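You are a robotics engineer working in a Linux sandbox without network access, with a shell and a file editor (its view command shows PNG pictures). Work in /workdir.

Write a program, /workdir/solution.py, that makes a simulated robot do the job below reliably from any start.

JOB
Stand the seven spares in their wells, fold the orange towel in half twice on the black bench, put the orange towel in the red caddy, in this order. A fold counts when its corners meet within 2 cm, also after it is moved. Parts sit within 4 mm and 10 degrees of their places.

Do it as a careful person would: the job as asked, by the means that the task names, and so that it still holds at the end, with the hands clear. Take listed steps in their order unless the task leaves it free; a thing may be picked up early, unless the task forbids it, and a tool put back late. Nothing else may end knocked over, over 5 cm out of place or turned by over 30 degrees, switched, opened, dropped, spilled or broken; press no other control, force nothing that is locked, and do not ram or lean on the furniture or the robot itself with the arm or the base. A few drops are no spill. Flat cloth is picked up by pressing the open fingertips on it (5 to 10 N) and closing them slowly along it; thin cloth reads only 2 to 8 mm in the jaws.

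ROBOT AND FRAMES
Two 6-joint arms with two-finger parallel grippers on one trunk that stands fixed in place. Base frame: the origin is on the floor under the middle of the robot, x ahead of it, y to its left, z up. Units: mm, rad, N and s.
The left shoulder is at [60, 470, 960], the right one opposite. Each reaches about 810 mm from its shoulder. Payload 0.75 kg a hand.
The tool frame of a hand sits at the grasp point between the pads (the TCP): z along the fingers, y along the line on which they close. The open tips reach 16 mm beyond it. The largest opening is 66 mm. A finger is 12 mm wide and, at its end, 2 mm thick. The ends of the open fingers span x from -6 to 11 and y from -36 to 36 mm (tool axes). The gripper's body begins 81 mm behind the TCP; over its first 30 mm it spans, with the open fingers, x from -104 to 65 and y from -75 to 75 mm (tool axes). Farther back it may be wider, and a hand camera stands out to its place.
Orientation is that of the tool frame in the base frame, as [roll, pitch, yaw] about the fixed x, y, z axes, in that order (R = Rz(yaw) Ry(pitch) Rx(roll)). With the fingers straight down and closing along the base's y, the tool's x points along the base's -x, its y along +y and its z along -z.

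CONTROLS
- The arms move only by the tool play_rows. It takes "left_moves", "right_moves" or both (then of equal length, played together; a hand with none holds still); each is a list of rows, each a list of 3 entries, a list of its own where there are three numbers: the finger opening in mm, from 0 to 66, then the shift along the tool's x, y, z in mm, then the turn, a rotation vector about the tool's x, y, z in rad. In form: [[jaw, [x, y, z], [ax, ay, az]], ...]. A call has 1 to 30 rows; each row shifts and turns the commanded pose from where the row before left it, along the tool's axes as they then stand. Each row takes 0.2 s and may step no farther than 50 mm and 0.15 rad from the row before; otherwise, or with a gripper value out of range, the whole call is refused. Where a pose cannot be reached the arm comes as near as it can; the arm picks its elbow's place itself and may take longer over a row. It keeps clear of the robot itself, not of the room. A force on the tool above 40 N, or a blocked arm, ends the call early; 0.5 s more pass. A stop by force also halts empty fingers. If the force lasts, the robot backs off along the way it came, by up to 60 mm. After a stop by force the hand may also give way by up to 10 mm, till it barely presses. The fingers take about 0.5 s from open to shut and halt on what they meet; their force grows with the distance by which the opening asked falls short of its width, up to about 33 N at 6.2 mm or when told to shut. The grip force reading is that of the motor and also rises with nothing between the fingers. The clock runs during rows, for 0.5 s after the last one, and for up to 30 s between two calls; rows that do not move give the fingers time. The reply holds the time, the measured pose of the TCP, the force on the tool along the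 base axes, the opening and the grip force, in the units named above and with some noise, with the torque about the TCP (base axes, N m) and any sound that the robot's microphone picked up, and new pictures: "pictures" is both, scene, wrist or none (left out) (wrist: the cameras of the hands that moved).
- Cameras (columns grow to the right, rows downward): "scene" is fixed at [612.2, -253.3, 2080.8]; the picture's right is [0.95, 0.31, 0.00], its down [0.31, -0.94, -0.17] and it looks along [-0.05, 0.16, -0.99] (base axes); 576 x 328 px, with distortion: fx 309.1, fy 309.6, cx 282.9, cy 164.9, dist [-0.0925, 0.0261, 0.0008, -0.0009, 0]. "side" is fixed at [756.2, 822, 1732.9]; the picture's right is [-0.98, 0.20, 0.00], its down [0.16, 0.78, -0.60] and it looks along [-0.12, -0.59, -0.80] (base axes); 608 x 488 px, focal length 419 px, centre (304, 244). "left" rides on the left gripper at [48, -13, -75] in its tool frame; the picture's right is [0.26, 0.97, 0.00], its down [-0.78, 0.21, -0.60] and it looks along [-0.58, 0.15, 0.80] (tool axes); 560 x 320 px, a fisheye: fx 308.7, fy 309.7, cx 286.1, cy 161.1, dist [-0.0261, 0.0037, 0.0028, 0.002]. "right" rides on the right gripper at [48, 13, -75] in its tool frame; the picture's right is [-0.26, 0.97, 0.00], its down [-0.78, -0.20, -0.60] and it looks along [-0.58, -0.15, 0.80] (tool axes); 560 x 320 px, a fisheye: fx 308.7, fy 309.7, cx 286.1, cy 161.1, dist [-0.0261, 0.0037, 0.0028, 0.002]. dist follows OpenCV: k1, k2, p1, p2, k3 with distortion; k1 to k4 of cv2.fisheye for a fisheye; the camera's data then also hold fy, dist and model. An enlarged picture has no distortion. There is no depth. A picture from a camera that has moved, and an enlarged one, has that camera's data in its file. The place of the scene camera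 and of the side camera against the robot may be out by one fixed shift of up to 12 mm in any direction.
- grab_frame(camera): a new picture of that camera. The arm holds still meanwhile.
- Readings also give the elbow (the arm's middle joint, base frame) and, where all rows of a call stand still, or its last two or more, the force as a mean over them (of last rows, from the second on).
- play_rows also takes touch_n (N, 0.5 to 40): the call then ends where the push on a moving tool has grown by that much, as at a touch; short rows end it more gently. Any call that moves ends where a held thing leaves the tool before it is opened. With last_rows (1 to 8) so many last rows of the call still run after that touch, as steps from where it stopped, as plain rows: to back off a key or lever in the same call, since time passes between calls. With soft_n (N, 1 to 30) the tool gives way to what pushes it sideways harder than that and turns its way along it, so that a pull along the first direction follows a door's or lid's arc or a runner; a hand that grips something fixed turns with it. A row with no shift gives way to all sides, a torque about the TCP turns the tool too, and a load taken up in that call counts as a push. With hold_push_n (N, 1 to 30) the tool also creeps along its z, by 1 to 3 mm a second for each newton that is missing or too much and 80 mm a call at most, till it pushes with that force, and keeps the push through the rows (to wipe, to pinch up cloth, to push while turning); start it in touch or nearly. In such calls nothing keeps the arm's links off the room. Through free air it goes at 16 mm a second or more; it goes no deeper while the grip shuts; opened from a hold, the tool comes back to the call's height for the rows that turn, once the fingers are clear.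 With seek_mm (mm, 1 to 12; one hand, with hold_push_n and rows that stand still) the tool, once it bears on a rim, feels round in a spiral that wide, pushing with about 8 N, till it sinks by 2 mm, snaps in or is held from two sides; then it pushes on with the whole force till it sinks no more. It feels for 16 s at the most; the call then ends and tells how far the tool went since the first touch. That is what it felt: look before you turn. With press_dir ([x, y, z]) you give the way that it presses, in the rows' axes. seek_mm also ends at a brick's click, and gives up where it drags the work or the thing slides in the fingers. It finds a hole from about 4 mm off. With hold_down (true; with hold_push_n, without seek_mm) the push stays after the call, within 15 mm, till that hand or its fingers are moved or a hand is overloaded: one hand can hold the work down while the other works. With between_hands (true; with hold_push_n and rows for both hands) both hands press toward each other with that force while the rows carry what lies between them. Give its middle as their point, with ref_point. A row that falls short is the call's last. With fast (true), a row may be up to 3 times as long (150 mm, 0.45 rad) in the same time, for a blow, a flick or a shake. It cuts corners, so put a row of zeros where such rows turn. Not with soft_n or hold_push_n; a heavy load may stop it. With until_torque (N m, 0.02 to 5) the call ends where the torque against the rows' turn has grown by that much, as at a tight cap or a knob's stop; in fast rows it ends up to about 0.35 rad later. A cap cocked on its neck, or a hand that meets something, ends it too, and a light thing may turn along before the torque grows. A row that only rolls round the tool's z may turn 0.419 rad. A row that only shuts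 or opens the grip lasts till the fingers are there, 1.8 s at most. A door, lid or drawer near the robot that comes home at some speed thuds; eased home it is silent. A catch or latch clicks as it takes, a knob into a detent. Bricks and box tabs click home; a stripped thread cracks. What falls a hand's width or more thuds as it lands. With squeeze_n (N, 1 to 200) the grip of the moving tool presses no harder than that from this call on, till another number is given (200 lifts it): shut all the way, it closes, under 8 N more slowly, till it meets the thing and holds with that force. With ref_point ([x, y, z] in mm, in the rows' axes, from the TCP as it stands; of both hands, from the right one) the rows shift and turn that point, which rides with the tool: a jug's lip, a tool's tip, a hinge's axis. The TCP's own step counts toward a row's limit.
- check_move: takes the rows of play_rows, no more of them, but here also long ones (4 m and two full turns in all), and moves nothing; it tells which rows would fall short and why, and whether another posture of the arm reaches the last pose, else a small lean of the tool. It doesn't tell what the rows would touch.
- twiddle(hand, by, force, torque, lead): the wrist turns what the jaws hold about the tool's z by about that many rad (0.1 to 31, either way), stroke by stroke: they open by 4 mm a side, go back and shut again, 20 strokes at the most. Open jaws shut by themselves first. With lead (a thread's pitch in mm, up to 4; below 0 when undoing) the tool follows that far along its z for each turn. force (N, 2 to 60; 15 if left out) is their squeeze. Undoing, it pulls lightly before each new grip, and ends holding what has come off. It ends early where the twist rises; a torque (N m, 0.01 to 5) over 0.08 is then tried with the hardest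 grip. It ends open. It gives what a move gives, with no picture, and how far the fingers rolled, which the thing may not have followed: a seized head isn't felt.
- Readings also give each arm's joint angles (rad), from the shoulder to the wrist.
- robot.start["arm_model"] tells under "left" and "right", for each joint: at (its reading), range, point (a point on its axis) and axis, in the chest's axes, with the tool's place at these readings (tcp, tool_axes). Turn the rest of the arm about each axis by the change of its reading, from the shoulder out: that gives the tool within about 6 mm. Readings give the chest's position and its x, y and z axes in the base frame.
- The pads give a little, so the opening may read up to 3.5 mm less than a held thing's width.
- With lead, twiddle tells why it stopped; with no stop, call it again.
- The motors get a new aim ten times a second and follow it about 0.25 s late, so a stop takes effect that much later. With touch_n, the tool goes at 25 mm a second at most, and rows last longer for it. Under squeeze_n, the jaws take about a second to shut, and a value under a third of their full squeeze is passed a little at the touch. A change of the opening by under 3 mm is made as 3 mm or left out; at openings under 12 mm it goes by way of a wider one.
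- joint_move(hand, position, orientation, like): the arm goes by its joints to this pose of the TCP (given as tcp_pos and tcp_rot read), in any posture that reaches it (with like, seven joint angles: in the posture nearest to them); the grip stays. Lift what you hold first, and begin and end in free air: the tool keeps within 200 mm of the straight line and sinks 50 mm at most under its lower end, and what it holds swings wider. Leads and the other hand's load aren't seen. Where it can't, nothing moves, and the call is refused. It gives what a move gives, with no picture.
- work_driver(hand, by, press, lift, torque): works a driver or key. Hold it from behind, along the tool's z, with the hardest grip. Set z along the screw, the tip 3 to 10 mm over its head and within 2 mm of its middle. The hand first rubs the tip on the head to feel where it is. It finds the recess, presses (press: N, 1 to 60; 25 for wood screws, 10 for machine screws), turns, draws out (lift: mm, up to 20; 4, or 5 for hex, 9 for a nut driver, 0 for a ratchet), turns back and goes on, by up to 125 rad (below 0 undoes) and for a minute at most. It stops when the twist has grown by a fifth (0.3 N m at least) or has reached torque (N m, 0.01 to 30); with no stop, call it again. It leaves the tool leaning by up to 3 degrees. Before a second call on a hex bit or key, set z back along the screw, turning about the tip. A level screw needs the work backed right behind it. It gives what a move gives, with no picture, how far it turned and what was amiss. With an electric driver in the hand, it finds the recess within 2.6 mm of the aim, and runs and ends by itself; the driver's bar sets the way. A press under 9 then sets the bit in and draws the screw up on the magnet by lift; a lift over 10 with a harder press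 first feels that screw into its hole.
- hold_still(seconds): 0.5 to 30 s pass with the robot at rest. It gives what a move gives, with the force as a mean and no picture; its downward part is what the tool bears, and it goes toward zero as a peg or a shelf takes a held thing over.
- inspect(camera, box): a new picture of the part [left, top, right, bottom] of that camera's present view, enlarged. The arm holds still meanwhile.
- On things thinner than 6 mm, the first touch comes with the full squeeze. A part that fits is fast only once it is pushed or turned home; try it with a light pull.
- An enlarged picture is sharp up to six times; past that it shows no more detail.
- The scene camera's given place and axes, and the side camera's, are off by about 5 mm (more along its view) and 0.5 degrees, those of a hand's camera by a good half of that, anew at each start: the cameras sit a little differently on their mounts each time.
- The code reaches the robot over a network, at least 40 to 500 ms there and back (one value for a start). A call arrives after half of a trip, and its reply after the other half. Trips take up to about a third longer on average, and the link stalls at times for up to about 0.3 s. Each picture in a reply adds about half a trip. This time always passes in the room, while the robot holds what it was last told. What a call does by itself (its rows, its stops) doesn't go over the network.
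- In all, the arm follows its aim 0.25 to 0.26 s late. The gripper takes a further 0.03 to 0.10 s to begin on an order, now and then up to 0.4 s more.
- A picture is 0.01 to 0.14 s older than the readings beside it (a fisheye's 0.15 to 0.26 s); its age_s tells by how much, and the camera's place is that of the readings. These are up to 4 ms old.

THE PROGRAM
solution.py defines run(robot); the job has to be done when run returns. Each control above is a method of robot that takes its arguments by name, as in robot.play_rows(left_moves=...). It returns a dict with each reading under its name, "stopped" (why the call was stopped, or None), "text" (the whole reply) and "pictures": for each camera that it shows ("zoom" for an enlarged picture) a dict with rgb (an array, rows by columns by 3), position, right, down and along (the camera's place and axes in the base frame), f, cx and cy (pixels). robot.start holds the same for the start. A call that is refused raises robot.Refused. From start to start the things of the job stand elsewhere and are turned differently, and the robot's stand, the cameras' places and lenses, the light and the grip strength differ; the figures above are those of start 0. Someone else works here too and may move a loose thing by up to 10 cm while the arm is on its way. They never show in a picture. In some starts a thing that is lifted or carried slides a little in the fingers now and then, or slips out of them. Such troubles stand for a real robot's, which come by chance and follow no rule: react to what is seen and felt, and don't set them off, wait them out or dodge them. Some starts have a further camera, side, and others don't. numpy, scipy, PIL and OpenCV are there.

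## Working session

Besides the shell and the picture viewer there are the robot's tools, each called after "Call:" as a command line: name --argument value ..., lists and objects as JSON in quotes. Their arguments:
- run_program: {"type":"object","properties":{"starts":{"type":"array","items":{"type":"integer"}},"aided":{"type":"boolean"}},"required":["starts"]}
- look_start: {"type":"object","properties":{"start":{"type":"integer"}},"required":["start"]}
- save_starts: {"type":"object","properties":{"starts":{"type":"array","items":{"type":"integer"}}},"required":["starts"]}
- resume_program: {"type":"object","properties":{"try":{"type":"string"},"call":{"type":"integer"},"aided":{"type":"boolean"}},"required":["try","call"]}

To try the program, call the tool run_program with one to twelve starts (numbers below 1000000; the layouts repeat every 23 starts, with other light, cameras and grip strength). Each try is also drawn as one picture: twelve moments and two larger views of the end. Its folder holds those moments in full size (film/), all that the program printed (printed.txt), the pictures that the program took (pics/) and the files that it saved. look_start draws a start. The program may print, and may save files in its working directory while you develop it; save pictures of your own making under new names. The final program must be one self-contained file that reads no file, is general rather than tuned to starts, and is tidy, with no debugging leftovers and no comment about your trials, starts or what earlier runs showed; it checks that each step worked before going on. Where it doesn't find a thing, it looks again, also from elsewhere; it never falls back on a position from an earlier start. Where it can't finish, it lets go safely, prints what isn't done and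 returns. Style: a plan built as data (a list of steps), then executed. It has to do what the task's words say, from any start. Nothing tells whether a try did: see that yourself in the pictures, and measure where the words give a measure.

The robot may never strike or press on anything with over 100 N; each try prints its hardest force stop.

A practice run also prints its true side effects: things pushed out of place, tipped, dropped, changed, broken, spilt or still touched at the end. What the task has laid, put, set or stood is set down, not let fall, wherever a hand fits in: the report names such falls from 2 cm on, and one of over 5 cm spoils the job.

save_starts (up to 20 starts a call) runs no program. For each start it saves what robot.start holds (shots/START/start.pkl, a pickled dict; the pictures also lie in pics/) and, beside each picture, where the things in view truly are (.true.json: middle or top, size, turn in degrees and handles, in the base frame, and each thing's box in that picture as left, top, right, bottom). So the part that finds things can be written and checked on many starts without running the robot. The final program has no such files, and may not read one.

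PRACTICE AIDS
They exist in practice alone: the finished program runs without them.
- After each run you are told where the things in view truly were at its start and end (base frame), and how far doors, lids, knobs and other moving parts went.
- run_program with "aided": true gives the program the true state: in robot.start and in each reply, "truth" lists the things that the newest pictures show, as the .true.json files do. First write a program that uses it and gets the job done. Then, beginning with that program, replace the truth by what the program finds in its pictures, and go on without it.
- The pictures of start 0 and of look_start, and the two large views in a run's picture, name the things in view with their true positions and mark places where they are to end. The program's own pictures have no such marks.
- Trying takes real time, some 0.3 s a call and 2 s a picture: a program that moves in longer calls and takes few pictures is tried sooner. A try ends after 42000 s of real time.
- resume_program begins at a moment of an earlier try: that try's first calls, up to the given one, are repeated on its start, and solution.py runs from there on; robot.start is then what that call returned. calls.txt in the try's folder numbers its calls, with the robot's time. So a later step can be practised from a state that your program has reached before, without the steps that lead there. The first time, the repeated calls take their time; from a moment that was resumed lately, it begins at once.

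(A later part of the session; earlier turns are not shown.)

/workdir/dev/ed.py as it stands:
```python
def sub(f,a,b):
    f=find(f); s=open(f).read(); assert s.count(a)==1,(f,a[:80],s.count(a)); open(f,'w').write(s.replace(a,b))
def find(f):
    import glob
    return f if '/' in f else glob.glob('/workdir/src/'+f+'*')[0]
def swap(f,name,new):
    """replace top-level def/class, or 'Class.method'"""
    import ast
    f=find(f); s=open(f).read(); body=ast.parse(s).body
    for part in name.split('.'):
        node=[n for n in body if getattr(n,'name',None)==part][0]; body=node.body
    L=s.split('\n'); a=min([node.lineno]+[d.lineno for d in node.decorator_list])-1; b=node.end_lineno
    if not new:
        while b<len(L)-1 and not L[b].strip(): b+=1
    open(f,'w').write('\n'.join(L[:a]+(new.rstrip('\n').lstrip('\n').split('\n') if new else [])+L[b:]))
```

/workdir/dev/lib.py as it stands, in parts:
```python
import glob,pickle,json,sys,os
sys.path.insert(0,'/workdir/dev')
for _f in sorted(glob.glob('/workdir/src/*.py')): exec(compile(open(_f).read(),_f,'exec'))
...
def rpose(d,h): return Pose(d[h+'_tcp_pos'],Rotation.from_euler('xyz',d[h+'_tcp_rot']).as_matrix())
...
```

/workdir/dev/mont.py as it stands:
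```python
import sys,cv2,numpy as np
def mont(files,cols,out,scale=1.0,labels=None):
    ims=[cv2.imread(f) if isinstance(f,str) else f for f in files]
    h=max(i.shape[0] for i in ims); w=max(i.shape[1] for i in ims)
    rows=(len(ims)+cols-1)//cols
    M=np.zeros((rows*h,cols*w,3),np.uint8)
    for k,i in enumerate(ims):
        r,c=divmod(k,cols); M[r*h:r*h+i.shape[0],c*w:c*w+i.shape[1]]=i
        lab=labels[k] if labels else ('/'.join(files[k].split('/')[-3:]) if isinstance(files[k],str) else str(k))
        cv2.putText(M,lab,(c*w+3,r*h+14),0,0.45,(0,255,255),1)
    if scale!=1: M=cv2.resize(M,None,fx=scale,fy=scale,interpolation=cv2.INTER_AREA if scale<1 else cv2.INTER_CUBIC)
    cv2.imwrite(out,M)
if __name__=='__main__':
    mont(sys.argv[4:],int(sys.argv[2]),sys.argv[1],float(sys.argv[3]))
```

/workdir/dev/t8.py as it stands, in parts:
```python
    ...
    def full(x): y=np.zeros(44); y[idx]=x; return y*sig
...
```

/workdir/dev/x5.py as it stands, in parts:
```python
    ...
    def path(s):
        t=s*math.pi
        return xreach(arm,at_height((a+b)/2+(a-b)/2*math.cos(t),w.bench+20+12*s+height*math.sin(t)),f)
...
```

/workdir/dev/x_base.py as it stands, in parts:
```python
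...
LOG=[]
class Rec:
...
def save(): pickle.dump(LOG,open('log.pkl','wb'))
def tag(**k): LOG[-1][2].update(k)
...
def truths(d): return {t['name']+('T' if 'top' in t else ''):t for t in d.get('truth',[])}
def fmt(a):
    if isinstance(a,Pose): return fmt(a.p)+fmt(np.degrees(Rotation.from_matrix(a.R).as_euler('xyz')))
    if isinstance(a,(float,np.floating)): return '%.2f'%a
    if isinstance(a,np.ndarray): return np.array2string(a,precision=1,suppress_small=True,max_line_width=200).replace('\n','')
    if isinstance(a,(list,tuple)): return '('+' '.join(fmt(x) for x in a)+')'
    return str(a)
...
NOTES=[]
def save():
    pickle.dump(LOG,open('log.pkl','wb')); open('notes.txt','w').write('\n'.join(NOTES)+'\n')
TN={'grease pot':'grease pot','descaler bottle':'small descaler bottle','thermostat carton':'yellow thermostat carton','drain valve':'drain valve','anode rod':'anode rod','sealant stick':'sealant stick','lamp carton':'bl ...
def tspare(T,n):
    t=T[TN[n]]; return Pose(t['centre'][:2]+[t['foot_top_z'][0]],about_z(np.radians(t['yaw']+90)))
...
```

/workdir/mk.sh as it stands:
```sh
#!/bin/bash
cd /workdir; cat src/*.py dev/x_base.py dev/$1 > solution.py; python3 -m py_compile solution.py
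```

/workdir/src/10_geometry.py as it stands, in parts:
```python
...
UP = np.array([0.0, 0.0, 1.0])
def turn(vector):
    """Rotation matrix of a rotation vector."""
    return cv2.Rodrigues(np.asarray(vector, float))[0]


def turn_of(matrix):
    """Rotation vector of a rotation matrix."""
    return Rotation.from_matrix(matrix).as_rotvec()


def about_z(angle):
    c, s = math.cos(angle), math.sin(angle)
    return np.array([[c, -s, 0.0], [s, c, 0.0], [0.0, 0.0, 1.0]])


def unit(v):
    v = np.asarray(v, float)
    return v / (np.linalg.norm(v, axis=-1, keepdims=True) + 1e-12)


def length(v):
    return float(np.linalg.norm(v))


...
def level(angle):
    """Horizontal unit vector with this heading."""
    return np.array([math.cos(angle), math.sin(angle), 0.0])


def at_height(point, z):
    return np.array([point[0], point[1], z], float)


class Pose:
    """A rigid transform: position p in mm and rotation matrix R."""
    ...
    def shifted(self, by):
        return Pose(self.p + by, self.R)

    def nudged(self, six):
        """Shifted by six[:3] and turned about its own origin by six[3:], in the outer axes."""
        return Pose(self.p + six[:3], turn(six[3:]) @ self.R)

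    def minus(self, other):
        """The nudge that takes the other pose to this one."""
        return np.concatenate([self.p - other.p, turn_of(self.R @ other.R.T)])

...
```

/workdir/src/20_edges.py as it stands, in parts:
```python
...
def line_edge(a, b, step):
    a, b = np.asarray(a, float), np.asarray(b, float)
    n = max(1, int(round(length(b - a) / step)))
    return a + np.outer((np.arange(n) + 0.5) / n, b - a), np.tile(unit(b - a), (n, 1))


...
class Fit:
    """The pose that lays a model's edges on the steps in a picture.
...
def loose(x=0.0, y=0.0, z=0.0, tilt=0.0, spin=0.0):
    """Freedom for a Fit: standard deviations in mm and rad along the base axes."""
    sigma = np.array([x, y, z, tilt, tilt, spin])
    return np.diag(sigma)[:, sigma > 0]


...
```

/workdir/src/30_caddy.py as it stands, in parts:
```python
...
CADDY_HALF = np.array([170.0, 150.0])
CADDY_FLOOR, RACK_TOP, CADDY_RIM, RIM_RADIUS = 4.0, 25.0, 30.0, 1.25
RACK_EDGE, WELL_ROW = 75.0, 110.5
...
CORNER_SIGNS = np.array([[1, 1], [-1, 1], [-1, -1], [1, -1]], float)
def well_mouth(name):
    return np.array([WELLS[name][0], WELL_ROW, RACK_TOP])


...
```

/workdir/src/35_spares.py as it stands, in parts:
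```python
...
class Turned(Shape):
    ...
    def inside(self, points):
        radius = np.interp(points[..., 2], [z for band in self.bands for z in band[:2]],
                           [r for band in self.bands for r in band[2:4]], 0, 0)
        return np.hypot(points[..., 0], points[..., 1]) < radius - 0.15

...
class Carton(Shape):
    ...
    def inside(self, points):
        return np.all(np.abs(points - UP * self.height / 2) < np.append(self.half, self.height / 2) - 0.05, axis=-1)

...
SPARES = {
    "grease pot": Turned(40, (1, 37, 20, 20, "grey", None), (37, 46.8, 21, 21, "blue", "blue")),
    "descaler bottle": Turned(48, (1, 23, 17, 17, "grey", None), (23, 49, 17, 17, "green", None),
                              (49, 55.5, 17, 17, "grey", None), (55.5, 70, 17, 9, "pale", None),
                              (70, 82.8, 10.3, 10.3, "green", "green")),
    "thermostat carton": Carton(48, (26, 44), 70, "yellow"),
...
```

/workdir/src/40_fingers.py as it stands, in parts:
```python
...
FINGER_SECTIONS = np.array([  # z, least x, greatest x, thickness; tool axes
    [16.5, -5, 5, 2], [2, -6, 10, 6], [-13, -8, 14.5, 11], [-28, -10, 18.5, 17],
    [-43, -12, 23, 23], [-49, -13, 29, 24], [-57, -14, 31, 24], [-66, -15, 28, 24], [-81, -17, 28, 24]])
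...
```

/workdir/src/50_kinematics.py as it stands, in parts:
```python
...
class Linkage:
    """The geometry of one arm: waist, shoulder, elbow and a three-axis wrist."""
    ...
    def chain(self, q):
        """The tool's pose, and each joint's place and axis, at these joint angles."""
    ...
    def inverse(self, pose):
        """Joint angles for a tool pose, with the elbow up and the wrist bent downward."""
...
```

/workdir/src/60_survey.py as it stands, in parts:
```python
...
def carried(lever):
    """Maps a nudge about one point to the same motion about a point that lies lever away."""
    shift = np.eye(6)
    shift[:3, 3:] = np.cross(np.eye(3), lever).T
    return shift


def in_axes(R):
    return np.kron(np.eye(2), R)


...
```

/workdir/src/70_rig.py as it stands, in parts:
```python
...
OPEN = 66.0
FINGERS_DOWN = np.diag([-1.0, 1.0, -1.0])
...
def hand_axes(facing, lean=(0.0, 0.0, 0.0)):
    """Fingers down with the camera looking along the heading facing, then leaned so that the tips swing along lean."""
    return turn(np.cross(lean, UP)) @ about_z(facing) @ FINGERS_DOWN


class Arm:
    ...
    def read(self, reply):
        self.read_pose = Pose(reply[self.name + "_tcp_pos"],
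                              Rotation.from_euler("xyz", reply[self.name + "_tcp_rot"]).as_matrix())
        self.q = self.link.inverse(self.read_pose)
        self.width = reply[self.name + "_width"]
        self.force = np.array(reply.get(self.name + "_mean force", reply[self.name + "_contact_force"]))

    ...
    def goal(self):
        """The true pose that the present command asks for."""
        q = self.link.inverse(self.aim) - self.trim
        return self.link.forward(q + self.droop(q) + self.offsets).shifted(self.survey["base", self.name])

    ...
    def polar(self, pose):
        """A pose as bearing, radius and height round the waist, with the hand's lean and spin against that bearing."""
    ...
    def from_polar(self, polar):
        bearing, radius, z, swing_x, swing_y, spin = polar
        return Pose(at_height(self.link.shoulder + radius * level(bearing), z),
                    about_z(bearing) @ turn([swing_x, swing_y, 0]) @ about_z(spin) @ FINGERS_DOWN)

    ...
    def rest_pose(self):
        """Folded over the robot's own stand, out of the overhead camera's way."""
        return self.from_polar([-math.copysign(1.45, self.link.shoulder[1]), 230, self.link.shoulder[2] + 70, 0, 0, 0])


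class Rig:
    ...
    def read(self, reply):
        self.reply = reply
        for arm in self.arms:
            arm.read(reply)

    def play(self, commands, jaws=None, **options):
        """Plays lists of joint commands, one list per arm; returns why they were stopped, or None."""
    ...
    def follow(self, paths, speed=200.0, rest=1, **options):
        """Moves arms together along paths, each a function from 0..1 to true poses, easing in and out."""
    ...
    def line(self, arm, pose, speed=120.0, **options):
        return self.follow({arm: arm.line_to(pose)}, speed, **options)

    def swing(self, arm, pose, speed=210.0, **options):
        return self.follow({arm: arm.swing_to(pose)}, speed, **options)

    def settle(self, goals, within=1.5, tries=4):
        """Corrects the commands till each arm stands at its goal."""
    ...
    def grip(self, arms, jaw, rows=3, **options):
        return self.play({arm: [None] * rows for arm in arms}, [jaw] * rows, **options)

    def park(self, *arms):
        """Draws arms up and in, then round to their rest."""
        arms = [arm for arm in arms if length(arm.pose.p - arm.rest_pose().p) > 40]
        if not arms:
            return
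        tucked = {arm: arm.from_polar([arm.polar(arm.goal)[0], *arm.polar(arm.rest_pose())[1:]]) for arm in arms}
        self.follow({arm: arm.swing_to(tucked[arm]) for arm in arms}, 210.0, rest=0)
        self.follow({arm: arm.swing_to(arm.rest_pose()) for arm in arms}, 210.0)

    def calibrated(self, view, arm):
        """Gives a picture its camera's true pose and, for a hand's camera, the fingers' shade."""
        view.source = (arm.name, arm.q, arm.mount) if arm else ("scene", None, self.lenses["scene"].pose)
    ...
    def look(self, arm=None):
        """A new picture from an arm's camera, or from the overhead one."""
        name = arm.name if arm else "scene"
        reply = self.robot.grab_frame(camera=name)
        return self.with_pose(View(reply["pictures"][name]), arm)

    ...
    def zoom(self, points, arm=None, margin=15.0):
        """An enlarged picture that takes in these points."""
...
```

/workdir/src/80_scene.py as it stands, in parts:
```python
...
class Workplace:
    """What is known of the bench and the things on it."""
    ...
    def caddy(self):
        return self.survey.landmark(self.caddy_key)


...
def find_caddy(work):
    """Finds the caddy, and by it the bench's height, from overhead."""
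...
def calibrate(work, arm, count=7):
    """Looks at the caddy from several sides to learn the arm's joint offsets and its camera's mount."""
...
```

```bash
cd /workdir; cat > /tmp/e.py <<'EOF'
import sys; sys.path.insert(0,'/workdir/dev')
from ed import *
f=find('40'); s=open(f).read()
s+='''def hand_boxes(jaw):
    """The fingers, the gripper's body, its camera and the wrist, as least and greatest corners in the tool's axes."""
    boxes = [((-104, -75, -115), (65, 75, -81)), ((25, -35, -90), (66, 35, -62)), ((-70, -70, -270), (70, 70, -115))]
    sections = np.column_stack([np.interp(np.arange(0, 8.1, 0.5), np.arange(9), column) for column in FINGER_SECTIONS.T])
    for near, far in zip(sections, sections[1:]):
        _, low, high, thick = (near + far) / 2
        for y in (jaw / 2, -jaw / 2 - thick):
            boxes.append(((low, y, far[0]), (high, y + thick, near[0])))
    return np.array(boxes, float)


def box_corners(boxes):
    return np.concatenate([boxes[:, pick, [0, 1, 2]] for pick in itertools.product((0, 1), repeat=3)])


def box_gap(boxes, points):
    """The least distance of these points from the boxes; negative where one is inside."""
    if len(points) == 0:
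        return np.inf
    beyond = np.maximum(boxes[:, 0] - points[:, None], points[:, None] - boxes[:, 1])
    return float(np.min(np.linalg.norm(np.maximum(beyond, 0), axis=2) + np.minimum(beyond.max(axis=2), 0)))


'''
open(f,'w').write(s)
swap('70','Arm.swing_to','''
    def swing_to(self, *stops):
        polars = np.array([self.polar(pose) for pose in (self.goal, *stops)])
        return lambda s: self.from_polar([np.interp(s * len(stops), range(len(polars)), part) for part in polars.T])

    def raised(self, pose, by):
        """The pose lifted, and drawn in as far as the arm's reach asks."""
        pose = pose.shifted(UP * by)
        wrist = pose.p - self.link.hand * pose.R[:, 2] - self.link.shoulder
        excess = length(wrist[:2]) - math.sqrt((self.link.span - 10) ** 2 - wrist[2] ** 2)
        return pose.shifted(-max(excess, 0) * unit(at_height(wrist, 0)))
''')
swap('70','Rig.park','''
    def park(self, *arms):
        """Draws arms up and in, then round to their rest."""
        paths = {}
        for arm in arms:
            rest = arm.rest_pose()
            if length(arm.pose.p - rest.p) > 40:
                paths[arm] = arm.swing_to(arm.from_polar([arm.polar(arm.goal)[0], *arm.polar(rest)[1:]]), rest)
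        if paths:
            self.follow(paths, 210.0, rest=0)
''')
EOF
python3 /tmp/e.py
cat > src/85_handling.py <<'EOF'
# ---------------------------------------------------------------- planning grasps

FINGER_GAP = 8.0
STAND_FRONT, STAND_BELOW = 115.0, 128.0  # the robot's stand: its front ahead of the shoulders, its top below them


def obstacles(work, but=None):
    """Points on the caddy and on the spares."""
    rack = [(x, y, RACK_TOP) for x in np.arange(-165, 166, 7.5) for y in np.arange(RACK_EDGE, CADDY_HALF[1], 7.5)]
    corners = np.column_stack([CORNER_SIGNS * CADDY_HALF, np.full(4, CADDY_RIM)])
    rim = [line_edge(corners[i - 1], corners[i], 6)[0] for i in range(4)]
    things = [pose(SPARES[name].spots[0]) for name, pose in work.spares.items() if name != but]
    return np.concatenate([work.caddy(np.concatenate([rack, *rim]))] + things)


def clearance(work, arm, tool, boxes, points):
    """How far a hand at this pose stays from the points, the bench and the robot's stand."""
    corners = tool(box_corners(boxes))
    stand = np.maximum(corners[:, 0] - arm.link.shoulder[0] - STAND_FRONT,
                       corners[:, 2] - arm.link.shoulder[2] + STAND_BELOW)
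    near = np.all((points > corners.min(axis=0) - 25) & (points < corners.max(axis=0) + 25), axis=1)
    return min(box_gap(boxes, tool.inverse()(points[near])), stand.min(), corners[:, 2].min() - work.bench + 3)


def jaw_for(shape, grasp):
    across = 2 * shape.radius if shape.round else 2 * np.abs(grasp.R[:2, 1]) @ shape.half
    return min(OPEN, across + 2 * FINGER_GAP)


def awkwardness(work, arm, tool, boxes, points):
    """The cost of working at this pose; infinite where the arm can't take it or the hand doesn't fit."""
    ease, spin = arm.ease(tool, arm.raised(tool, 90)), arm.polar(tool)[5]
    if ease < 0 or abs(spin) > 2.4:
        return np.inf
    room = clearance(work, arm, tool, boxes, points)
    return np.inf if room < 1 else 10 * max(0.12 - ease, 0) + 0.2 * spin ** 2 + 8 / min(room, 20)


def twins(shape, pose, free_spin):
    """The poses in which a spare counts as standing at this one."""
    count = 18 if shape.round or free_spin else 4 if shape.half[0] == shape.half[1] else 2
    return [pose * Pose(R=about_z(2 * math.pi * i / count)) for i in range(count)]


def plan_hop(work, arm, name, goals):
    """The easiest way for an arm to take a spare to one of these poses: its cost and the hand's two poses."""
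    shape, points = SPARES[name], obstacles(work, name)
    starts = twins(shape, work.spares[name], False)
    best = (np.inf, None, None)
    for pitch, side in itertools.product(np.radians([0, 10, 20, 30, 40, 50, 60]), range(len(set(shape.half)))):
        cost, tools = 3 * pitch ** 2 + pitch, []
        if cost >= best[0]:
            break
        grasp = Pose(UP * shape.grip_height, hand_axes(side * math.pi / 2, level(side * math.pi / 2) * pitch))
        boxes = hand_boxes(jaw_for(shape, grasp))
        for poses in (starts, goals):
            costs = [awkwardness(work, arm, pose * grasp, boxes, points) for pose in poses]
            cost += min(costs)
            tools.append(poses[int(np.argmin(costs))] * grasp)
        if cost < best[0]:
            best = (cost, *tools)
    return best


# ---------------------------------------------------------------- handling the spares

def nearest_twin(shape, pose, like):
    """Of the poses in which the spare looks the same, the one turned most like another."""
    if shape.round:
        local = pose.R.T @ like.R
        return pose * Pose(R=about_z(math.atan2(local[1, 0] - local[0, 1], local[0, 0] + local[1, 1])))
    return max(twins(shape, pose, False), key=lambda twin: np.trace(twin.R.T @ like.R))


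def travel(work, arm, tool, name=None):
    """Takes the hand, with the spare that it may hold, over everything in its way to a pose."""
    rig, points, boxes = work.rig, obstacles(work, name), hand_boxes(arm.jaw)
    rig.park(*[other for other in work.arms if other is not arm])
    if name:
        load = work.held(SPARES[name].spots[0])
        boxes = np.concatenate([boxes, [[load.min(axis=0), load.max(axis=0)]]])
    start = arm.goal
    for height in np.arange(min(start.p[2], tool.p[2]), work.bench + 330, 10):
        ends = [arm.raised(end, max(height - end.p[2], 0)) for end in (start, tool)]
        polars = np.linspace(arm.polar(ends[0]), arm.polar(ends[1]), 30)
        if all(clearance(work, arm, arm.from_polar(polar), boxes, points) > 20 for polar in polars):
            break
    if ends[0].p[2] > start.p[2] + 3:
        rig.line(arm, ends[0], 180.0, rest=0)
    sinks = ends[1].p[2] > tool.p[2] + 3
    rig.swing(arm, ends[1] if sinks else tool, rest=0 if sinks else 1)
    if sinks:
        rig.line(arm, tool, 150.0)


def fit_spare(view, name, anchor, freedom):
    """The best fit of a spare near where it is expected."""
    shape, scale = SPARES[name], view.focal[0] / length(anchor.p - view.pose.p)
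    reaches = [reach for reach in (24, 14, 8, 5) if reach < 3 * scale * length(freedom[:2])] + [4, 2.5]
    return Fit(view, shape.edges, anchor, freedom, reaches)


def check_hold(work, arm, name, view):
    """Finds how the spare sits in the fingers."""
    tool, shape = arm.pose, SPARES[name]
    anchor = tool * work.held
    freedom = carried(anchor.p - tool.p) @ in_axes(tool.R) @ np.diag([2.0, 1.5, 1.0, 0.015, 0.03, 0.02])
    fit = fit_spare(view, name, anchor, freedom)
    note("hold", name, fit.score, fit.share, fit.strain, (tool.inverse() * fit.pose).minus(work.held) * [1, 1, 1, 57, 57, 57])
    tag(what="held", name=name, fit=(fit.pose.p, fit.pose.R))
    work.held = tool.inverse() * fit.pose
    return fit


def pick_up(work, arm, name, tool):
    """Takes a spare with the hand at about this pose; returns whether it is held."""
    rig, shape = work.rig, SPARES[name]
    grasp = work.spares[name].inverse() * tool
    arm.jaw = jaw_for(shape, grasp)
    top = work.spares[name](shape.spots[0])[:, 2].max()
    travel(work, arm, arm.raised(tool, top + 40 - tool.p[2]))
    fit = fit_spare(rig.look(arm), name, work.spares[name], loose(5, 5, 1.5, 0.01, 0.06))
    tag(what="hover", name=name, fit=(fit.pose.p, fit.pose.R))
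    note("hover", name, fit.score, fit.share, fit.strain, fit.pose.minus(work.spares[name]) * [1, 1, 1, 57, 57, 57])
    work.spares[name] = fit.pose
    tool = fit.pose * grasp
    rig.follow({arm: arm.swing_to(arm.raised(tool, top + 22 - tool.p[2]), tool)}, 70.0)
    rig.settle({arm: tool}, 2.0, 2)
    note("at", arm.pose.minus(tool) * [1, 1, 1, 57, 57, 57])
    rig.grip([arm], 0.0, squeeze_n=20 if shape.round else 12)
    note("shut", arm.width, rig.reply[arm.name + "_grasp_force"], arm.pose.minus(tool) * [1, 1, 1, 57, 57, 57])
    work.held = arm.pose.inverse() * fit.pose
    work.held.p[1] -= work.held(grasp.p)[1]
    rig.line(arm, arm.raised(tool, 28), 80.0)
    check_hold(work, arm, name, rig.look(arm))
    return True


def let_go(work, arm, name):
    """Opens the fingers round a spare that stands, and lifts them clear of it."""
    rig, shape = work.rig, SPARES[name]
    work.spares[name] = arm.pose * work.held
    rig.grip([arm], jaw_for(shape, work.held.inverse()), 2)
    top = work.spares[name](shape.spots[0])[:, 2].max()
    rig.line(arm, arm.raised(arm.pose, top + 40 - arm.pose.p[2]), 80.0)
    fit = fit_spare(rig.look(arm), name, work.spares[name], loose(3, 3, 2, 0.03, 0.06))
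    tag(what="left", name=name, fit=(fit.pose.p, fit.pose.R))
    note("left", name, fit.score, fit.share, fit.strain, fit.pose.minus(work.spares[name]) * [1, 1, 1, 57, 57, 57])
    work.spares[name] = fit.pose


def set_down(work, arm, name, place):
    rig = work.rig
    tool = place * work.held.inverse()
    travel(work, arm, arm.raised(tool, 30), name)
    rig.line(arm, tool.shifted(-3 * UP), 40.0)
    note("down", (arm.pose * work.held).minus(place) * [1, 1, 1, 57, 57, 57], arm.force)
    let_go(work, arm, name)


def insert(work, arm, name, place):
    rig, shape = work.rig, SPARES[name]
    depth = RACK_TOP - CADDY_FLOOR
    travel(work, arm, (place * work.held.inverse()).shifted(UP * (depth + 10)), name)
    view = rig.look(arm)
    check_hold(work, arm, name, view)
    fit = Fit(view, caddy_edges, work.caddy, work.survey.freedom(view, work.caddy.p, work.caddy_key, loose(1, 1, 0.5)))
    tag(caddy=(fit.pose.p, fit.pose.R))
    note("well", fit.score, fit.share, fit.strain, fit.pose(well_mouth(name)) - work.caddy(well_mouth(name)))
    place = nearest_twin(shape, fit.pose * Pose(at_height(well_mouth(name), CADDY_FLOOR)), arm.pose * work.held)
    tool = place * work.held.inverse()

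    def error():
        return (arm.pose * work.held).minus(place)

    note("above", error() * [1, 1, 1, 57, 57, 57])
    for height in (depth + 6, depth + 3):
        foot = arm.goal * work.held
        rig.line(arm, foot.nudged(-error()).shifted(UP * height) * work.held.inverse(), 30.0)
        note("above", error() * [1, 1, 1, 57, 57, 57], arm.force)
    rig.line(arm, arm.goal.shifted(-at_height(0.5 * error(), error()[2] - depth + 7)), 20.0)
    note("try", error() * [1, 1, 1, 57, 57, 57], arm.force)
    if error()[2] > depth - 3.5:
        rig.play({arm: [None] * 3}, hold_push_n=5, seek_mm=4, press_dir=(-arm.pose.R[2]).tolist())
        note("seek", error() * [1, 1, 1, 57, 57, 57], arm.force, rig.reply["text"][:200])
    rig.line(arm, arm.goal.shifted(-UP * (error()[2] + 2)), 30.0)
    note("in", error() * [1, 1, 1, 57, 57, 57], arm.force)
    let_go(work, arm, name)


EOF
cat >> dev/x_base.py <<'EOF'
import types,io
class _P(pickle.Pickler):
    def persistent_id(s,o):
        if isinstance(o,Rec): return 'ROBOT'
        if isinstance(o,(type,types.FunctionType)) and globals().get(o.__name__) is o: return o.__name__
def ncalls(): return BASE[0]+sum(1 for x in LOG if x[0] not in('start','check_move'))
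BASE=[0]
def checkpoint(w,label=''):
    n=ncalls()
    with open(f'ck{n}.pkl','wb') as f: _P(f).dump(w)
    note('CHECKPOINT',n,label)
def restore(r,run,n):
    class U(pickle.Unpickler):
        def persistent_load(s,i): return r if i=='ROBOT' else globals()[i]
    w=U(open(f'/workdir/runs/{run}/ck{n}.pkl','rb')).load(); BASE[0]=n; return w
def note(*a): NOTES.append('[%d] '%ncalls()+' '.join(fmt(x) for x in a))
EOF
cat > dev/x7.py <<'EOF'
def run(robot):
    r=Rec(robot)
    try:
        w=Workplace(r); S=w.survey; rig=w.rig; L,R=w.arms; T=truths(robot.start)
        find_caddy(w); 
        rig.look(); T.update(truths(LOG[-1][2]))
        w.spares={n:Pose(at_height(tspare(T,n).p,w.bench),tspare(T,n).R) for n in SPARES}
        for y in(-50,200,450):
            for x in(330,600): rig.zoom(np.array([x,y,w.bench]),margin=165); tag(what='tile')
        calibrate(w,R,6); rig.park(R); calibrate(w,L,6); rig.park(L); note(w.caddy,tspare(T,'anode rod').p)
        for n in SPARES: w.spares[n].p[2]=w.bench
        checkpoint(w)
        c=np.array(T['orange towel']['corners']); near=c[np.argsort(c[:,0])[:2]]; near=near[np.argsort(near[:,1])]; x0=np.interp(0,near[:,1],near[:,0])
        for i,n in enumerate(SPARES):
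            sh=SPARES[n]; spot=Pose([x0+40,0,w.bench+4])
            for arm,goals,put in((L,twins(sh,spot,True),set_down),(R,twins(sh,w.caddy*Pose(at_height(well_mouth(n),4)),False),insert)):
                t=time.process_time(); cost,a,b=plan_hop(w,arm,n,goals); note('PLAN',n,arm.name,cost,arm.polar(a)[3:]*57,arm.polar(b)[3:]*57,time.process_time()-t)
                place=b*a.inverse()*w.spares[n]
                pick_up(w,arm,n,a); put(w,arm,n,place)
                t=truths(LOG[-1][2]).get(TN[n]); note('TRUE',t and (t['centre'],t['tilt'],t['foot_top_z']))
        rig.park(R); checkpoint(w)
    finally: save()
EOF
./mk.sh x7.py
```

```text
(no output)
```

Call:
run_program --starts '[1]' --aided true

```text
start 1: the program ran to its end; ended at 587 s after 269 calls; force stops 0; side effects: none; picture: runs/011_start1/film.png
truly, at the start (base frame, mm): grease pot middle [610.0, 338.0, 768.0], turned 177.0 degrees; small descaler bottle middle [305.0, 315.0, 786.0], turned -118.0 degrees; yellow thermostat carton middle [424.0, 337.0, 779.0], turned -13.0 degrees; drain valve middle [415.0, 518.0, 772.0], turned 112.0 degrees; anode rod middle [431.0, 416.0, 793.0], turned -47.0 degrees; sealant stick middle [583.0, 497.0, 780.0], turned -133.0 degrees; blue lamp carton middle [466.0, 515.0, 772.0], turned 95.0 degrees; orange towel middle [422.0, 80.0, 749.0], its own corners [[326.0, -136.0, 747.0], [576.0, -98.0, 750.0], [514.0, 295.0, 747.0], [272.0, 259.0, 747.0]], 97% lying open; black bench top [631.0, 43.0, 744.0], turned -85.0 degrees; red caddy top [530.0, -363.0, 748.0], turned -85.0 degrees; red caddy middle [527.0, -327.0, 759.0], turned -85.0 degrees
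truly, at the end (base frame, mm): grease pot middle [656.0, -205.0, 772.0], turned 75.0 degrees; small descaler bottle middle [604.0, -209.0, 790.0], turned 174.0 degrees; yellow thermostat carton middle [557.0, -214.0, 783.0], turned -85.0 degrees; drain valve middle [510.0, -218.0, 776.0], turned -2.0 degrees; anode rod middle [465.0, -221.0, 797.0], turned -126.0 degrees; sealant stick middle [422.0, -224.0, 784.0], turned 134.0 degrees; blue lamp carton middle [378.0, -228.0, 776.0], turned 5.0 degrees; orange towel middle [422.0, 80.0, 749.0], its own corners [[326.0, -136.0, 747.0], [576.0, -98.0, 750.0], [514.0, 295.0, 747.0], [272.0, 259.0, 747.0]], 97% lying open; black bench top [631.0, 43.0, 744.0], turned -85.0 degrees; red caddy top [531.0, -363.0, 748.0], turned -85.0 degrees
```

```bash
cd /workdir; cut -c1-150 runs/011_start1/notes.txt | grep -v caddy | head -130 | sed 's/  */ /g'
```

```text
[37] [ 525.9 -331.8 746. ][0. 0. 4.6] [431. 416. 744.]
[37] CHECKPOINT 37 
[37] PLAN grease pot left 0.80 [ 0. -0. 0.5] [ 0. -0. -1.4] 0.03
[39] hover grease pot 0.64 1.00 1.12 [ 3.3 -4.2 -0.4 0. 0.1 -0. ]
[41] at [ 0.7 -0.3 0.5 0.1 -0.2 0.1]
[42] shut 39.60 19.00 [-1.1 -0. -2.1 0.2 0.4 0.1]
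[44] hold grease pot 0.63 0.62 0.94 [ 0.2 -0.8 -0.7 -0.1 -0.2 0. ]
[46] down [ 4.5 -1.2 -0.1 -0. -1.2 -0.1] [ 0.7 -0.9 0.5]
[49] left grease pot 0.64 1.00 1.02 [ 0.8 -0.3 -1.7 0.5 0.7 0. ]
[49] TRUE ((351.00 1.00 773.00) 0 (749.00 797.00))
[49] PLAN grease pot right 4.91 [ 0.5 -20.5 1.9] [ -6.5 -18.8 -18.9] 0.07
[52] hover grease pot 0.56 0.56 0.51 [ 1.7 1.5 -0.2 -0.1 0.1 -0. ]
[55] at [ 0.4 -2.5 -2.7 -0.4 0.2 -0.2]
[56] shut 39.80 18.90 [-1.8 -1.2 -3.1 -0.5 0.3 -0. ]
[58] hold grease pot 0.28 0.61 1.15 [ 1.7 -0.4 -0.6 -0.2 1.6 0.2]
[62] hold grease pot 0.36 0.61 1.12 [ 0.2 0.4 -1. -0.1 -0.2 0.1]
[62] well 0.45 0.18 0.23 [-0. 0.1 0.1]
[62] above [ 3.8 4.6 41.1 1.3 -0.7 -0. ]
[63] above [-3.1 -2.2 21.5 -0.2 0.8 0.1] [-3.7 -2.2 0. ]
[64] above [ 3.2 0.8 27.2 0.2 -0.6 -0.1] [-1.9 -1.2 0.7]
[65] try [ 1.3 0.7 14.5 0.2 -0.4 -0.1] [2.3 0. 0.8]
[66] in [ 1.7 1.1 3.9 0.2 -0.5 0.1] [-5.9 -4.1 5.1]
[69] left grease pot 0.59 0.67 1.69 [-1.4 -0.5 -3.2 0.3 0.1 0. ]
[69] TRUE ((656.00 -205.00 772.00) 0 (748.00 796.00))
[69] PLAN descaler bottle left 0.80 [ 0. -0. 4.3] [ 0. -0. -1.4] 0.04
[72] hover descaler bottle 0.52 1.00 1.40 [ 4.7 -3.1 -0.9 -0.1 -0.3 -0. ]
[74] at [ 1.2 -0.1 0.3 0.1 -0.5 -0.1]
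[75] shut 32.20 18.60 [ 0.5 0.2 -0.4 0. -0.2 -0.4]
[77] hold descaler bottle 0.53 0.67 0.82 [-0.3 -0.5 0.7 0.1 -0.3 -0. ]
[79] down [ 5.1 -1. -0.5 -0.2 -1. 0.1] [ 0.2 -1. 0.8]
[82] left descaler bottle 0.59 1.00 0.84 [-0.1 -0. -1.5 0. 0.7 -0. ]
[82] TRUE ((351.00 2.00 791.00) 0 (749.00 833.00))
[82] PLAN descaler bottle right 1.48 [ -0.1 -10. 2. ] [-0.1 -9.9 -0.6] 0.06
[85] hover descaler bottle 0.50 0.61 1.06 [ 0.3 -0.1 1.6 -0. 0.1 -0. ]
[88] at [-0.2 -0.2 -1.5 0. -0.1 -0.3]
[89] shut 31.90 18.70 [-2. -1.5 -3.7 -0.5 0.4 -0. ]
[91] hold descaler bottle 0.49 0.70 0.75 [ 0.9 -0.1 0.1 -0.4 0.6 0.1]
[95] hold descaler bottle 0.55 0.70 0.33 [ 0. 0. 0.3 -0.1 0.2 0. ]
[95] well 0.37 0.24 0.39 [ 0.3 0.3 -0. ]
[95] above [ 5.5 3.4 40.4 1.3 -0.6 -0. ]
[96] above [-1.3 1.4 26.4 -0. 0.4 0.3] [ 1.2 -0.3 -0.1]
[97] above [-1.5 1. 20.9 0.1 0.2 0.3] [2.6 1.1 0. ]
[98] try [-1.1 -0.7 15.2 -0.1 0.3 0.1] [-2.8 -1.6 0.5]
[99] in [ 1.5 0.6 -0.5 -0. 0.1 -0. ] [-0.7 -0.2 0.5]
[102] left descaler bottle 0.57 0.82 0.41 [-0.5 -0.5 0.6 -0.2 -0.3 0. ]
[102] TRUE ((604.00 -209.00 790.00) 0 (748.00 832.00))
[102] PLAN thermostat carton left 0.81 [ 0. -0. 7.] [ 0. -0. 8.5] 0.03
[105] hover thermostat carton 0.58 1.00 2.23 [ 5.4 -2.9 -2.5 0.2 -0.4 0.3]
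[107] at [ 0.8 -0.7 0.7 0. -0.2 0.1]
[108] shut 25.20 9.70 [-0.6 -0.2 -0.2 0.1 0.1 -0.2]
[110] hold thermostat carton 0.64 0.52 0.96 [ 0. -0.5 -0.4 -0.4 -0.4 -0.2]
[112] down [ 5.7 -0.8 -0.1 -0.1 -1.1 -0.1] [ 0.5 -0.8 0.1]
[115] left thermostat carton 0.54 1.00 1.66 [ 0.1 -0.2 -3.2 0.1 0.7 -0.5]
[115] TRUE ((351.00 2.00 784.00) 0 (749.00 819.00))
[115] PLAN thermostat carton right 1.39 [ -0.3 -0.2 -18.6] [ 0. -0. -22.2] 0.03
[118] hover thermostat carton 0.57 1.00 1.38 [-0.4 0.1 1.9 -0. 0.3 0.1]
[120] at [ 1.2 1.4 1. 0.2 -0.2 -0. ]
[121] shut 43.00 10.00 [ 0.3 0.1 -1.7 -0.1 0.2 0. ]
[123] hold thermostat carton 0.61 0.57 0.86 [-0.1 -0.4 -0.5 -0.1 0.9 0. ]
[127] hold thermostat carton 0.74 0.57 0.45 [ 0.1 0.3 -0.3 -0.2 -0.2 -0.1]
[127] well 0.23 0.36 0.45 [ 0.3 0.1 -0.1]
[127] above [ 4.8 3.8 39.4 1.5 -0.9 -0.1]
[128] above [-0.6 1.3 27.8 0.2 0.1 -0.1] [-0.1 -1.4 1.2]
[129] above [-0.5 0.5 23.1 -0.1 0.1 -0. ] [-1.4 -1.9 0.6]
[130] try [-0.8 -1.1 13.3 -0.5 0.4 0.1] [-2.7 -1.4 1.3]
[131] in [ 0.8 -0.4 -1. -0.5 0.3 0.1] [-0.9 -0.5 0.6]
[134] left thermostat carton 0.56 1.00 1.36 [ 2. -0.1 -0.3 0.5 -1.9 -0.8]
[134] TRUE ((557.00 -214.00 783.00) 0 (748.00 818.00))
[134] PLAN drain valve left 0.80 [ 0. -0. -5.7] [ 0. -0. -1.4] 0.05
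[137] hover drain valve 0.28 1.00 1.98 [ 6.6 -2.2 -2. 0.1 -0.2 -0. ]
[140] at [-0.1 -0.3 -1. -0.1 -0.1 0. ]
[141] shut 28.30 17.90 [-1.1 1. -0.9 0.2 0.2 -0.3]
[143] hold drain valve 0.41 0.49 1.24 [-2.3 -0.2 -0.2 0.3 0.1 0. ]
[147] down [ 4.3 -1.5 -0.7 0.1 -1. -0.2] [ 0.8 -0.2 0.8]
[150] left drain valve 0.27 1.00 1.10 [-0.4 -0.5 -1.8 0.2 1. 0. ]
[150] TRUE ((350.00 1.00 776.00) 1 (748.00 805.00))
[150] PLAN drain valve right 2.18 [ 0.2 -0.2 1.7] [ 0. -0. -4.3] 0.15
[153] hover drain valve 0.28 1.00 0.68 [ 0.8 0.9 -0.8 -0.2 -0. 0. ]
[156] at [-0.3 -0.5 -1.2 -0.1 0.2 -0.3]
[157] shut 27.60 18.60 [-0.4 -0.6 -1.2 -0.2 0.2 -0.2]
[159] hold drain valve 0.31 0.50 0.79 [-0.2 -0.4 -0.7 0.1 0.3 0. ]
[163] hold drain valve 0.34 0.49 0.85 [ 0.6 0.2 -0.8 -0.2 0.2 0. ]
[163] well 0.31 0.32 0.23 [ 0.1 0.2 -0. ]
[163] above [ 3.7 5.2 39.6 1.3 -0.3 -0. ]
[164] above [ 1.6 0.1 27.5 0.3 -0.1 0. ] [0.3 0.7 0.1]
[165] above [-0.1 -0.9 24.6 -0.3 -0. 0. ] [-0.2 0.7 1.1]
[166] try [-0.1 -0.8 13.8 -0.4 0.1 0. ] [-0.8 -0.6 -0.4]
[167] in [ 1.1 -0. -1.4 -0.3 -0. -0. ] [ 0.5 -1.4 2.1]
[170] left drain valve 0.33 1.00 1.01 [ 0.9 0.2 -1.8 0.4 -0.3 0. ]
[170] TRUE ((510.00 -218.00 776.00) 0 (748.00 804.00))
[170] PLAN anode rod left 0.80 [ 0. -0. -8.7] [ 0. -0. -1.4] 0.03
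[173] hover anode rod 0.42 1.00 1.35 [ 5.4 -3.1 -0.7 0. -0.1 -0. ]
[175] at [ 0.3 -1.2 0.7 0.2 -0.1 0.2]
[176] shut 20.90 19.80 [ 0.1 -1.8 -0.1 0.1 -0.1 0.3]
[178] hold anode rod 0.45 0.40 0.51 [-1.2 -0.1 0.1 -0.2 -0.5 -0. ]
[180] down [ 4.7 -2.2 -1. -0.1 -1.2 0.3] [ 0.7 -0.5 0.2]
[183] left anode rod 0.35 1.00 1.64 [ 0. -0.7 -0.8 1.4 2.3 0.1]
[183] TRUE ((353.00 -1.00 797.00) 3 (748.00 846.00))
[183] PLAN anode rod right 0.89 [ 1.7 -0.5 2.6] [ 0. -0. -6.6] 0.09
[186] hover anode rod 0.35 1.00 1.15 [ 1.1 0.8 -0.5 0.1 0.6 0.4]
[189] at [-1.1 -1.9 -3.9 -0.9 0.6 -0.2]
[190] shut 20.90 18.00 [-0.7 -0.8 -4. -0.5 0.4 -0.1]
[192] hold anode rod 0.44 0.54 0.98 [ 0.3 -0.2 -0.1 -0.6 0.6 0. ]
[196] hold anode rod 0.31 0.54 0.34 [ 0.2 0.2 -0.3 -0.1 0.1 -0. ]
[196] well 0.26 0.33 0.55 [0.3 0.5 0.2]
[196] above [ 4.5 3.1 39.9 1.2 -0.5 0. ]
[197] above [ 0.6 1. 27. 0.5 -0.2 -0.1] [ 0.9 -0.5 0.8]
[198] above [-4.1 -2.1 20.7 -0.6 1. 0.3] [-2.3 -2.3 -0.1]
[199] try [ 0.8 -1.1 15. -0.7 0.5 0.1] [-3.6 -1.8 0. ]
[200] in [ 2.2 0.6 -0.3 -0.7 0.2 0.2] [-0.5 -0.9 1.1]
[203] left anode rod 0.48 1.00 0.89 [-0.1 -0.7 -0.7 0.8 -1.1 0. ]
[203] TRUE ((465.00 -221.00 797.00) 0 (748.00 845.00))
[203] PLAN sealant stick left 0.80 [ 0. -0. -5.9] [ 0. -0. -1.4] 0.03
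[206] hover sealant stick 0.48 1.00 1.38 [ 5.4 -3.6 -0.5 0.2 -0.1 -0. ]
[208] at [ 0.5 -1.3 0.5 -0.1 -0.3 0.1]
[209] shut 24.70 17.40 [-1.4 -1.1 -1.5 -0.1 0.3 -0. ]
[211] hold sealant stick 0.52 0.38 0.45 [-0.3 0.2 -0.3 -0.3 -0.1 -0. ]
[213] down [ 4.9 -2.3 0.4 0.1 -1.1 0. ] [0.4 0. 1.5]
[216] left sealant stick 0.56 1.00 0.59 [-0.1 -0.4 -0.1 -0.5 0.8 -0. ]
[216] TRUE ((352.00 0.00 785.00) 1 (749.00 821.00))
[216] PLAN sealant stick right 1.35 [-0.5 0.2 2. ] [ 0. -0. -9.1] 0.12
[219] hover sealant stick 0.46 1.00 0.50 [ 0.3 -0.6 0.5 0.1 0.1 -0. ]
[221] at [ 1.1 0.9 1.4 0.5 -0.2 0.1]
[222] shut 24.70 18.60 [ 0.7 0.2 -0.3 0.3 -0.1 -0.2]
[224] hold sealant stick 0.46 0.49 0.62 [ 0.5 0.1 0.1 -0.2 -0.5 -0. ]
[228] hold sealant stick 0.50 0.49 0.47 [ 0.2 0.1 -0.1 -0.4 0.1 -0. ]
[228] well 0.37 0.42 0.72 [ 0.2 0.6 -0. ]
[228] above [ 5.4 2.8 39.4 1.5 -0.6 -0. ]
[229] above [-0.6 1.1 26.3 0.3 0.2 0.4] [ 0.1 -0.4 1.1]
[230] above [-0.4 -0.3 23.3 -0.3 0.1 -0.2] [-1.3 -1.1 0.7]
```

View /workdir/runs/011_start1/film.png

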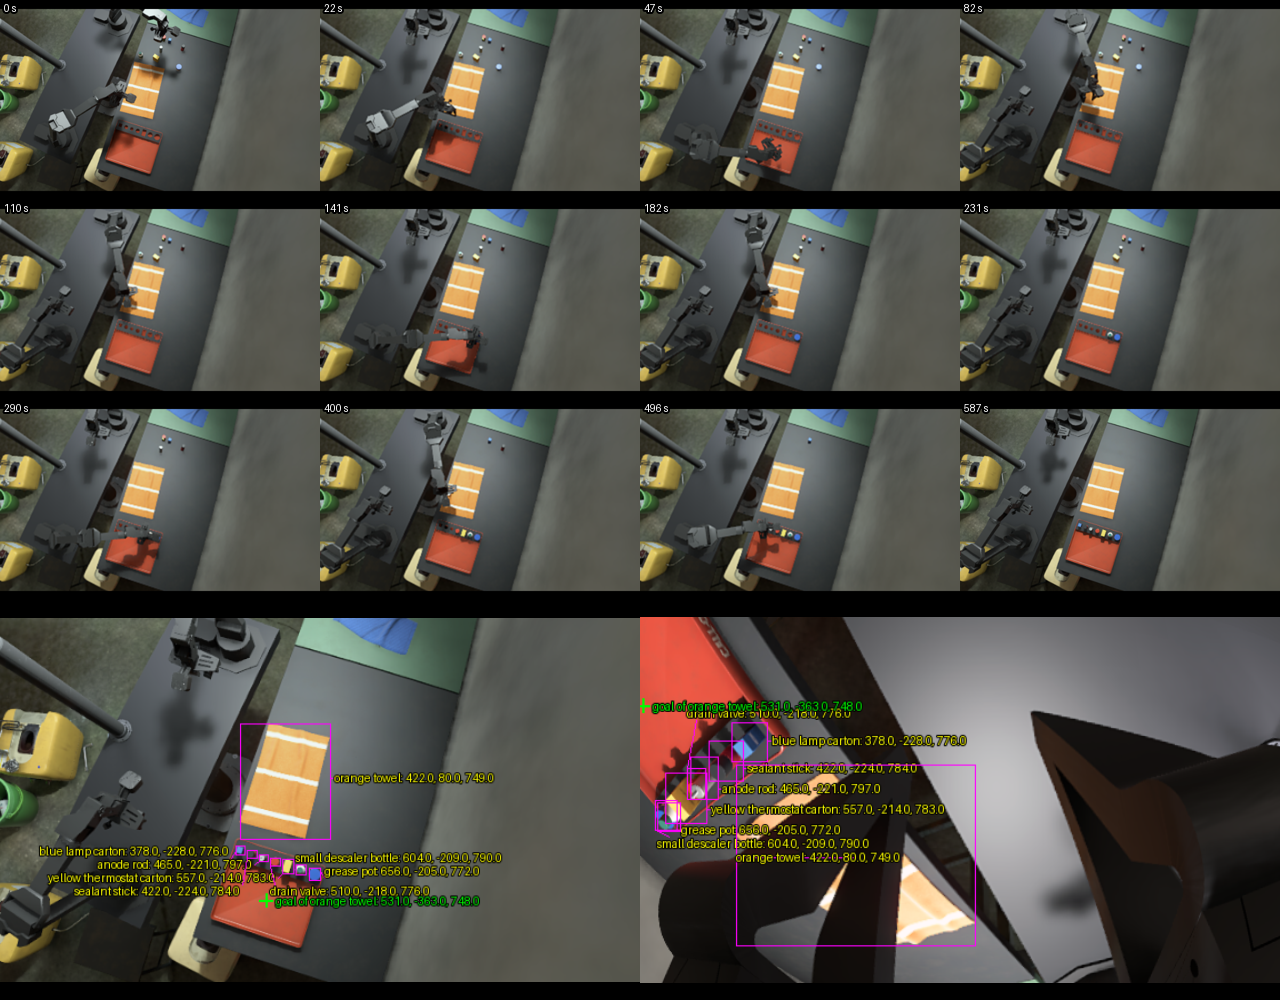

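```bash
cd /workdir/dev; cat > t11.py <<'EOF'
from lib import *
def data(run,s,h):
    L=load(run,s); st=L[0][2]; lk=Linkage(st['arm_model'][h],st['chest position']); aim=rpose(st,h); D=[]
    for n,k,o in L:
        if n=='play_rows' and h+'_moves' in k:
            if o['stopped'] or 'hold_push_n' in k: break
            tr=[lk.inverse(aim)]
            for j,d,w in k[h+'_moves']: aim=aim*Pose(d,turn(w)); tr.append(lk.inverse(aim))
            if length(tr[-1]-tr[0])>0.03: D.append((aim,lk.inverse(rpose(o,h)),np.array(tr)))
    return lk,D,rpose(st,h)
def basis(lk,q):
    P=lk.chain(q)[1]; out=length((P[4]-lk.shoulder)[:2])/1000
    return out,math.sin(q[1]+q[2])
for run,s,h in((11,1,'left'),(11,1,'right'),(10,22,'left'),(10,11,'left'),(8,4,'right'),(8,16,'right')):
    lk,D,a0=data(run,s,h)
    def res(x,six=True):
        E=a0.nudged(x[:6]*[1,1,1,.001,.001,.001]*six)*a0.inverse(); R=[]; lag=np.zeros(6)
        for aim,q,tr in D:
            for d in np.diff(tr,axis=0): lag=np.clip(lag+d*1000,-abs(x[9:15]),abs(x[9:15]))
            o,sn=basis(lk,q); R.append((q-lk.inverse(E*aim))*1000+lag-[0,x[6]+x[7]*o,x[8]*sn,0,0,0])
        return np.concatenate(R+[x[:6]*.05])
    for six in(0,1):
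        f=least_squares(res,np.r_[np.zeros(6),3,20,9,4,8,5,1,1,4],args=(six,),diff_step=1e-3,x_scale=1)
        print(run,s,h,len(D),f.x.round(1),'rms',res(f.x,six)[:-6].reshape(-1,6).std(0).round(1))
    print('   start tilt',turn_of(FINGERS_DOWN@a0.R.T)*1000)
EOF
sed -i 's/,diff_step=1e-3,x_scale=1//' t11.py; python3 t11.py
```

```text
11 1 left 59 [  0.    0.    0.    0.    0.    0.  -23.2  76.5   3.8   1.5  12.9   5.4   2.8   1.5   1. ] rms [ 5.3  5.   7.3 10.3  4.9  6.6]
11 1 left 59 [  0.5  -0.9   4.7  -3.2 -18.3  -1.1 -19.   77.5  10.1   5.   12.1   7.2   1.5   0.5   2.4] rms [2.6 4.9 4.5 2.5 4.1 4.1]
   start tilt [ -5.59 -19.    -0.54]
11 1 right 80 [  0.    0.    0.    0.    0.    0.  -39.1  92.7  -0.9   2.6  13.    7.6   4.    2.2   5.6] rms [3.3 5.1 7.9 8.4 6.3 4.7]
11 1 right 80 [  1.6   0.2   9.3  18.7  -9.9  -0.3 -20.4  74.6  11.5   4.1  13.6   8.4   1.6   1.4   4.1] rms [2.6 4.  5.3 3.1 4.7 3.7]
   start tilt [ 20.64 -13.93  -6.74]
10 22 left 51 [ 0.   0.   0.   0.   0.   0.  -7.6 40.5  2.6  4.1 10.3  8.   0.7  0.2  2.5] rms [2.7 4.1 6.6 9.  4.4 6.5]
10 22 left 51 [  0.7  -0.3   5.1  -9.9 -11.3   2.1  -4.1  44.3   7.9   4.8  10.6   7.9   2.5   0.7   3.3] rms [2.2 3.3 3.3 4.2 3.6 3.9]
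   start tilt [-13.61 -18.99   1.72]
10 11 left 50 [ 0.   0.   0.   0.   0.   0.  -6.5 37.8  0.5  3.6  9.2  6.4  1.9  0.7  2.2] rms [3.1 5.8 7.7 9.6 4.9 6.3]
10 11 left 50 [  0.7  -1.    5.   -9.9 -12.1  -1.2  -7.7  50.    8.4   3.7   9.7   6.3   3.5   1.1   3.1] rms [3.2 4.7 5.2 3.3 4.1 4.2]
   start tilt [-13.59 -18.    -0.47]
8 4 right 16 [  0.    0.    0.    0.    0.    0.  -24.3  54.3   9.2   3.    7.1   5.7   0.    3.9   0. ] rms [ 7.3  6.4  4.9 10.4  5.   9.8]
8 4 right 16 [ -0.6  -0.2   9.3  18.9 -11.1   2.2 -14.3  57.9   8.8   5.6   9.9   7.5   1.3   3.5   4.4] rms [2.8 3.7 3.1 2.7 3.5 4. ]
   start tilt [ 18.66 -15.92  -8.74]
8 16 right 17 [  0.    0.    0.    0.    0.    0.  -14.   43.1   9.3   4.9   8.2   8.   -0.    2.5   2.5] rms [ 7.   3.8  6.3 11.   4.9  9.3]
8 16 right 17 [ -1.4   0.6   7.3  18.2 -10.1   0.2  -6.6  48.4   7.7   5.7   9.    7.5   2.3   2.    4.9] rms [3.3 3.7 4.1 2.8 4.2 4.8]
   start tilt [ 20.63 -11.94  -5.72]
```

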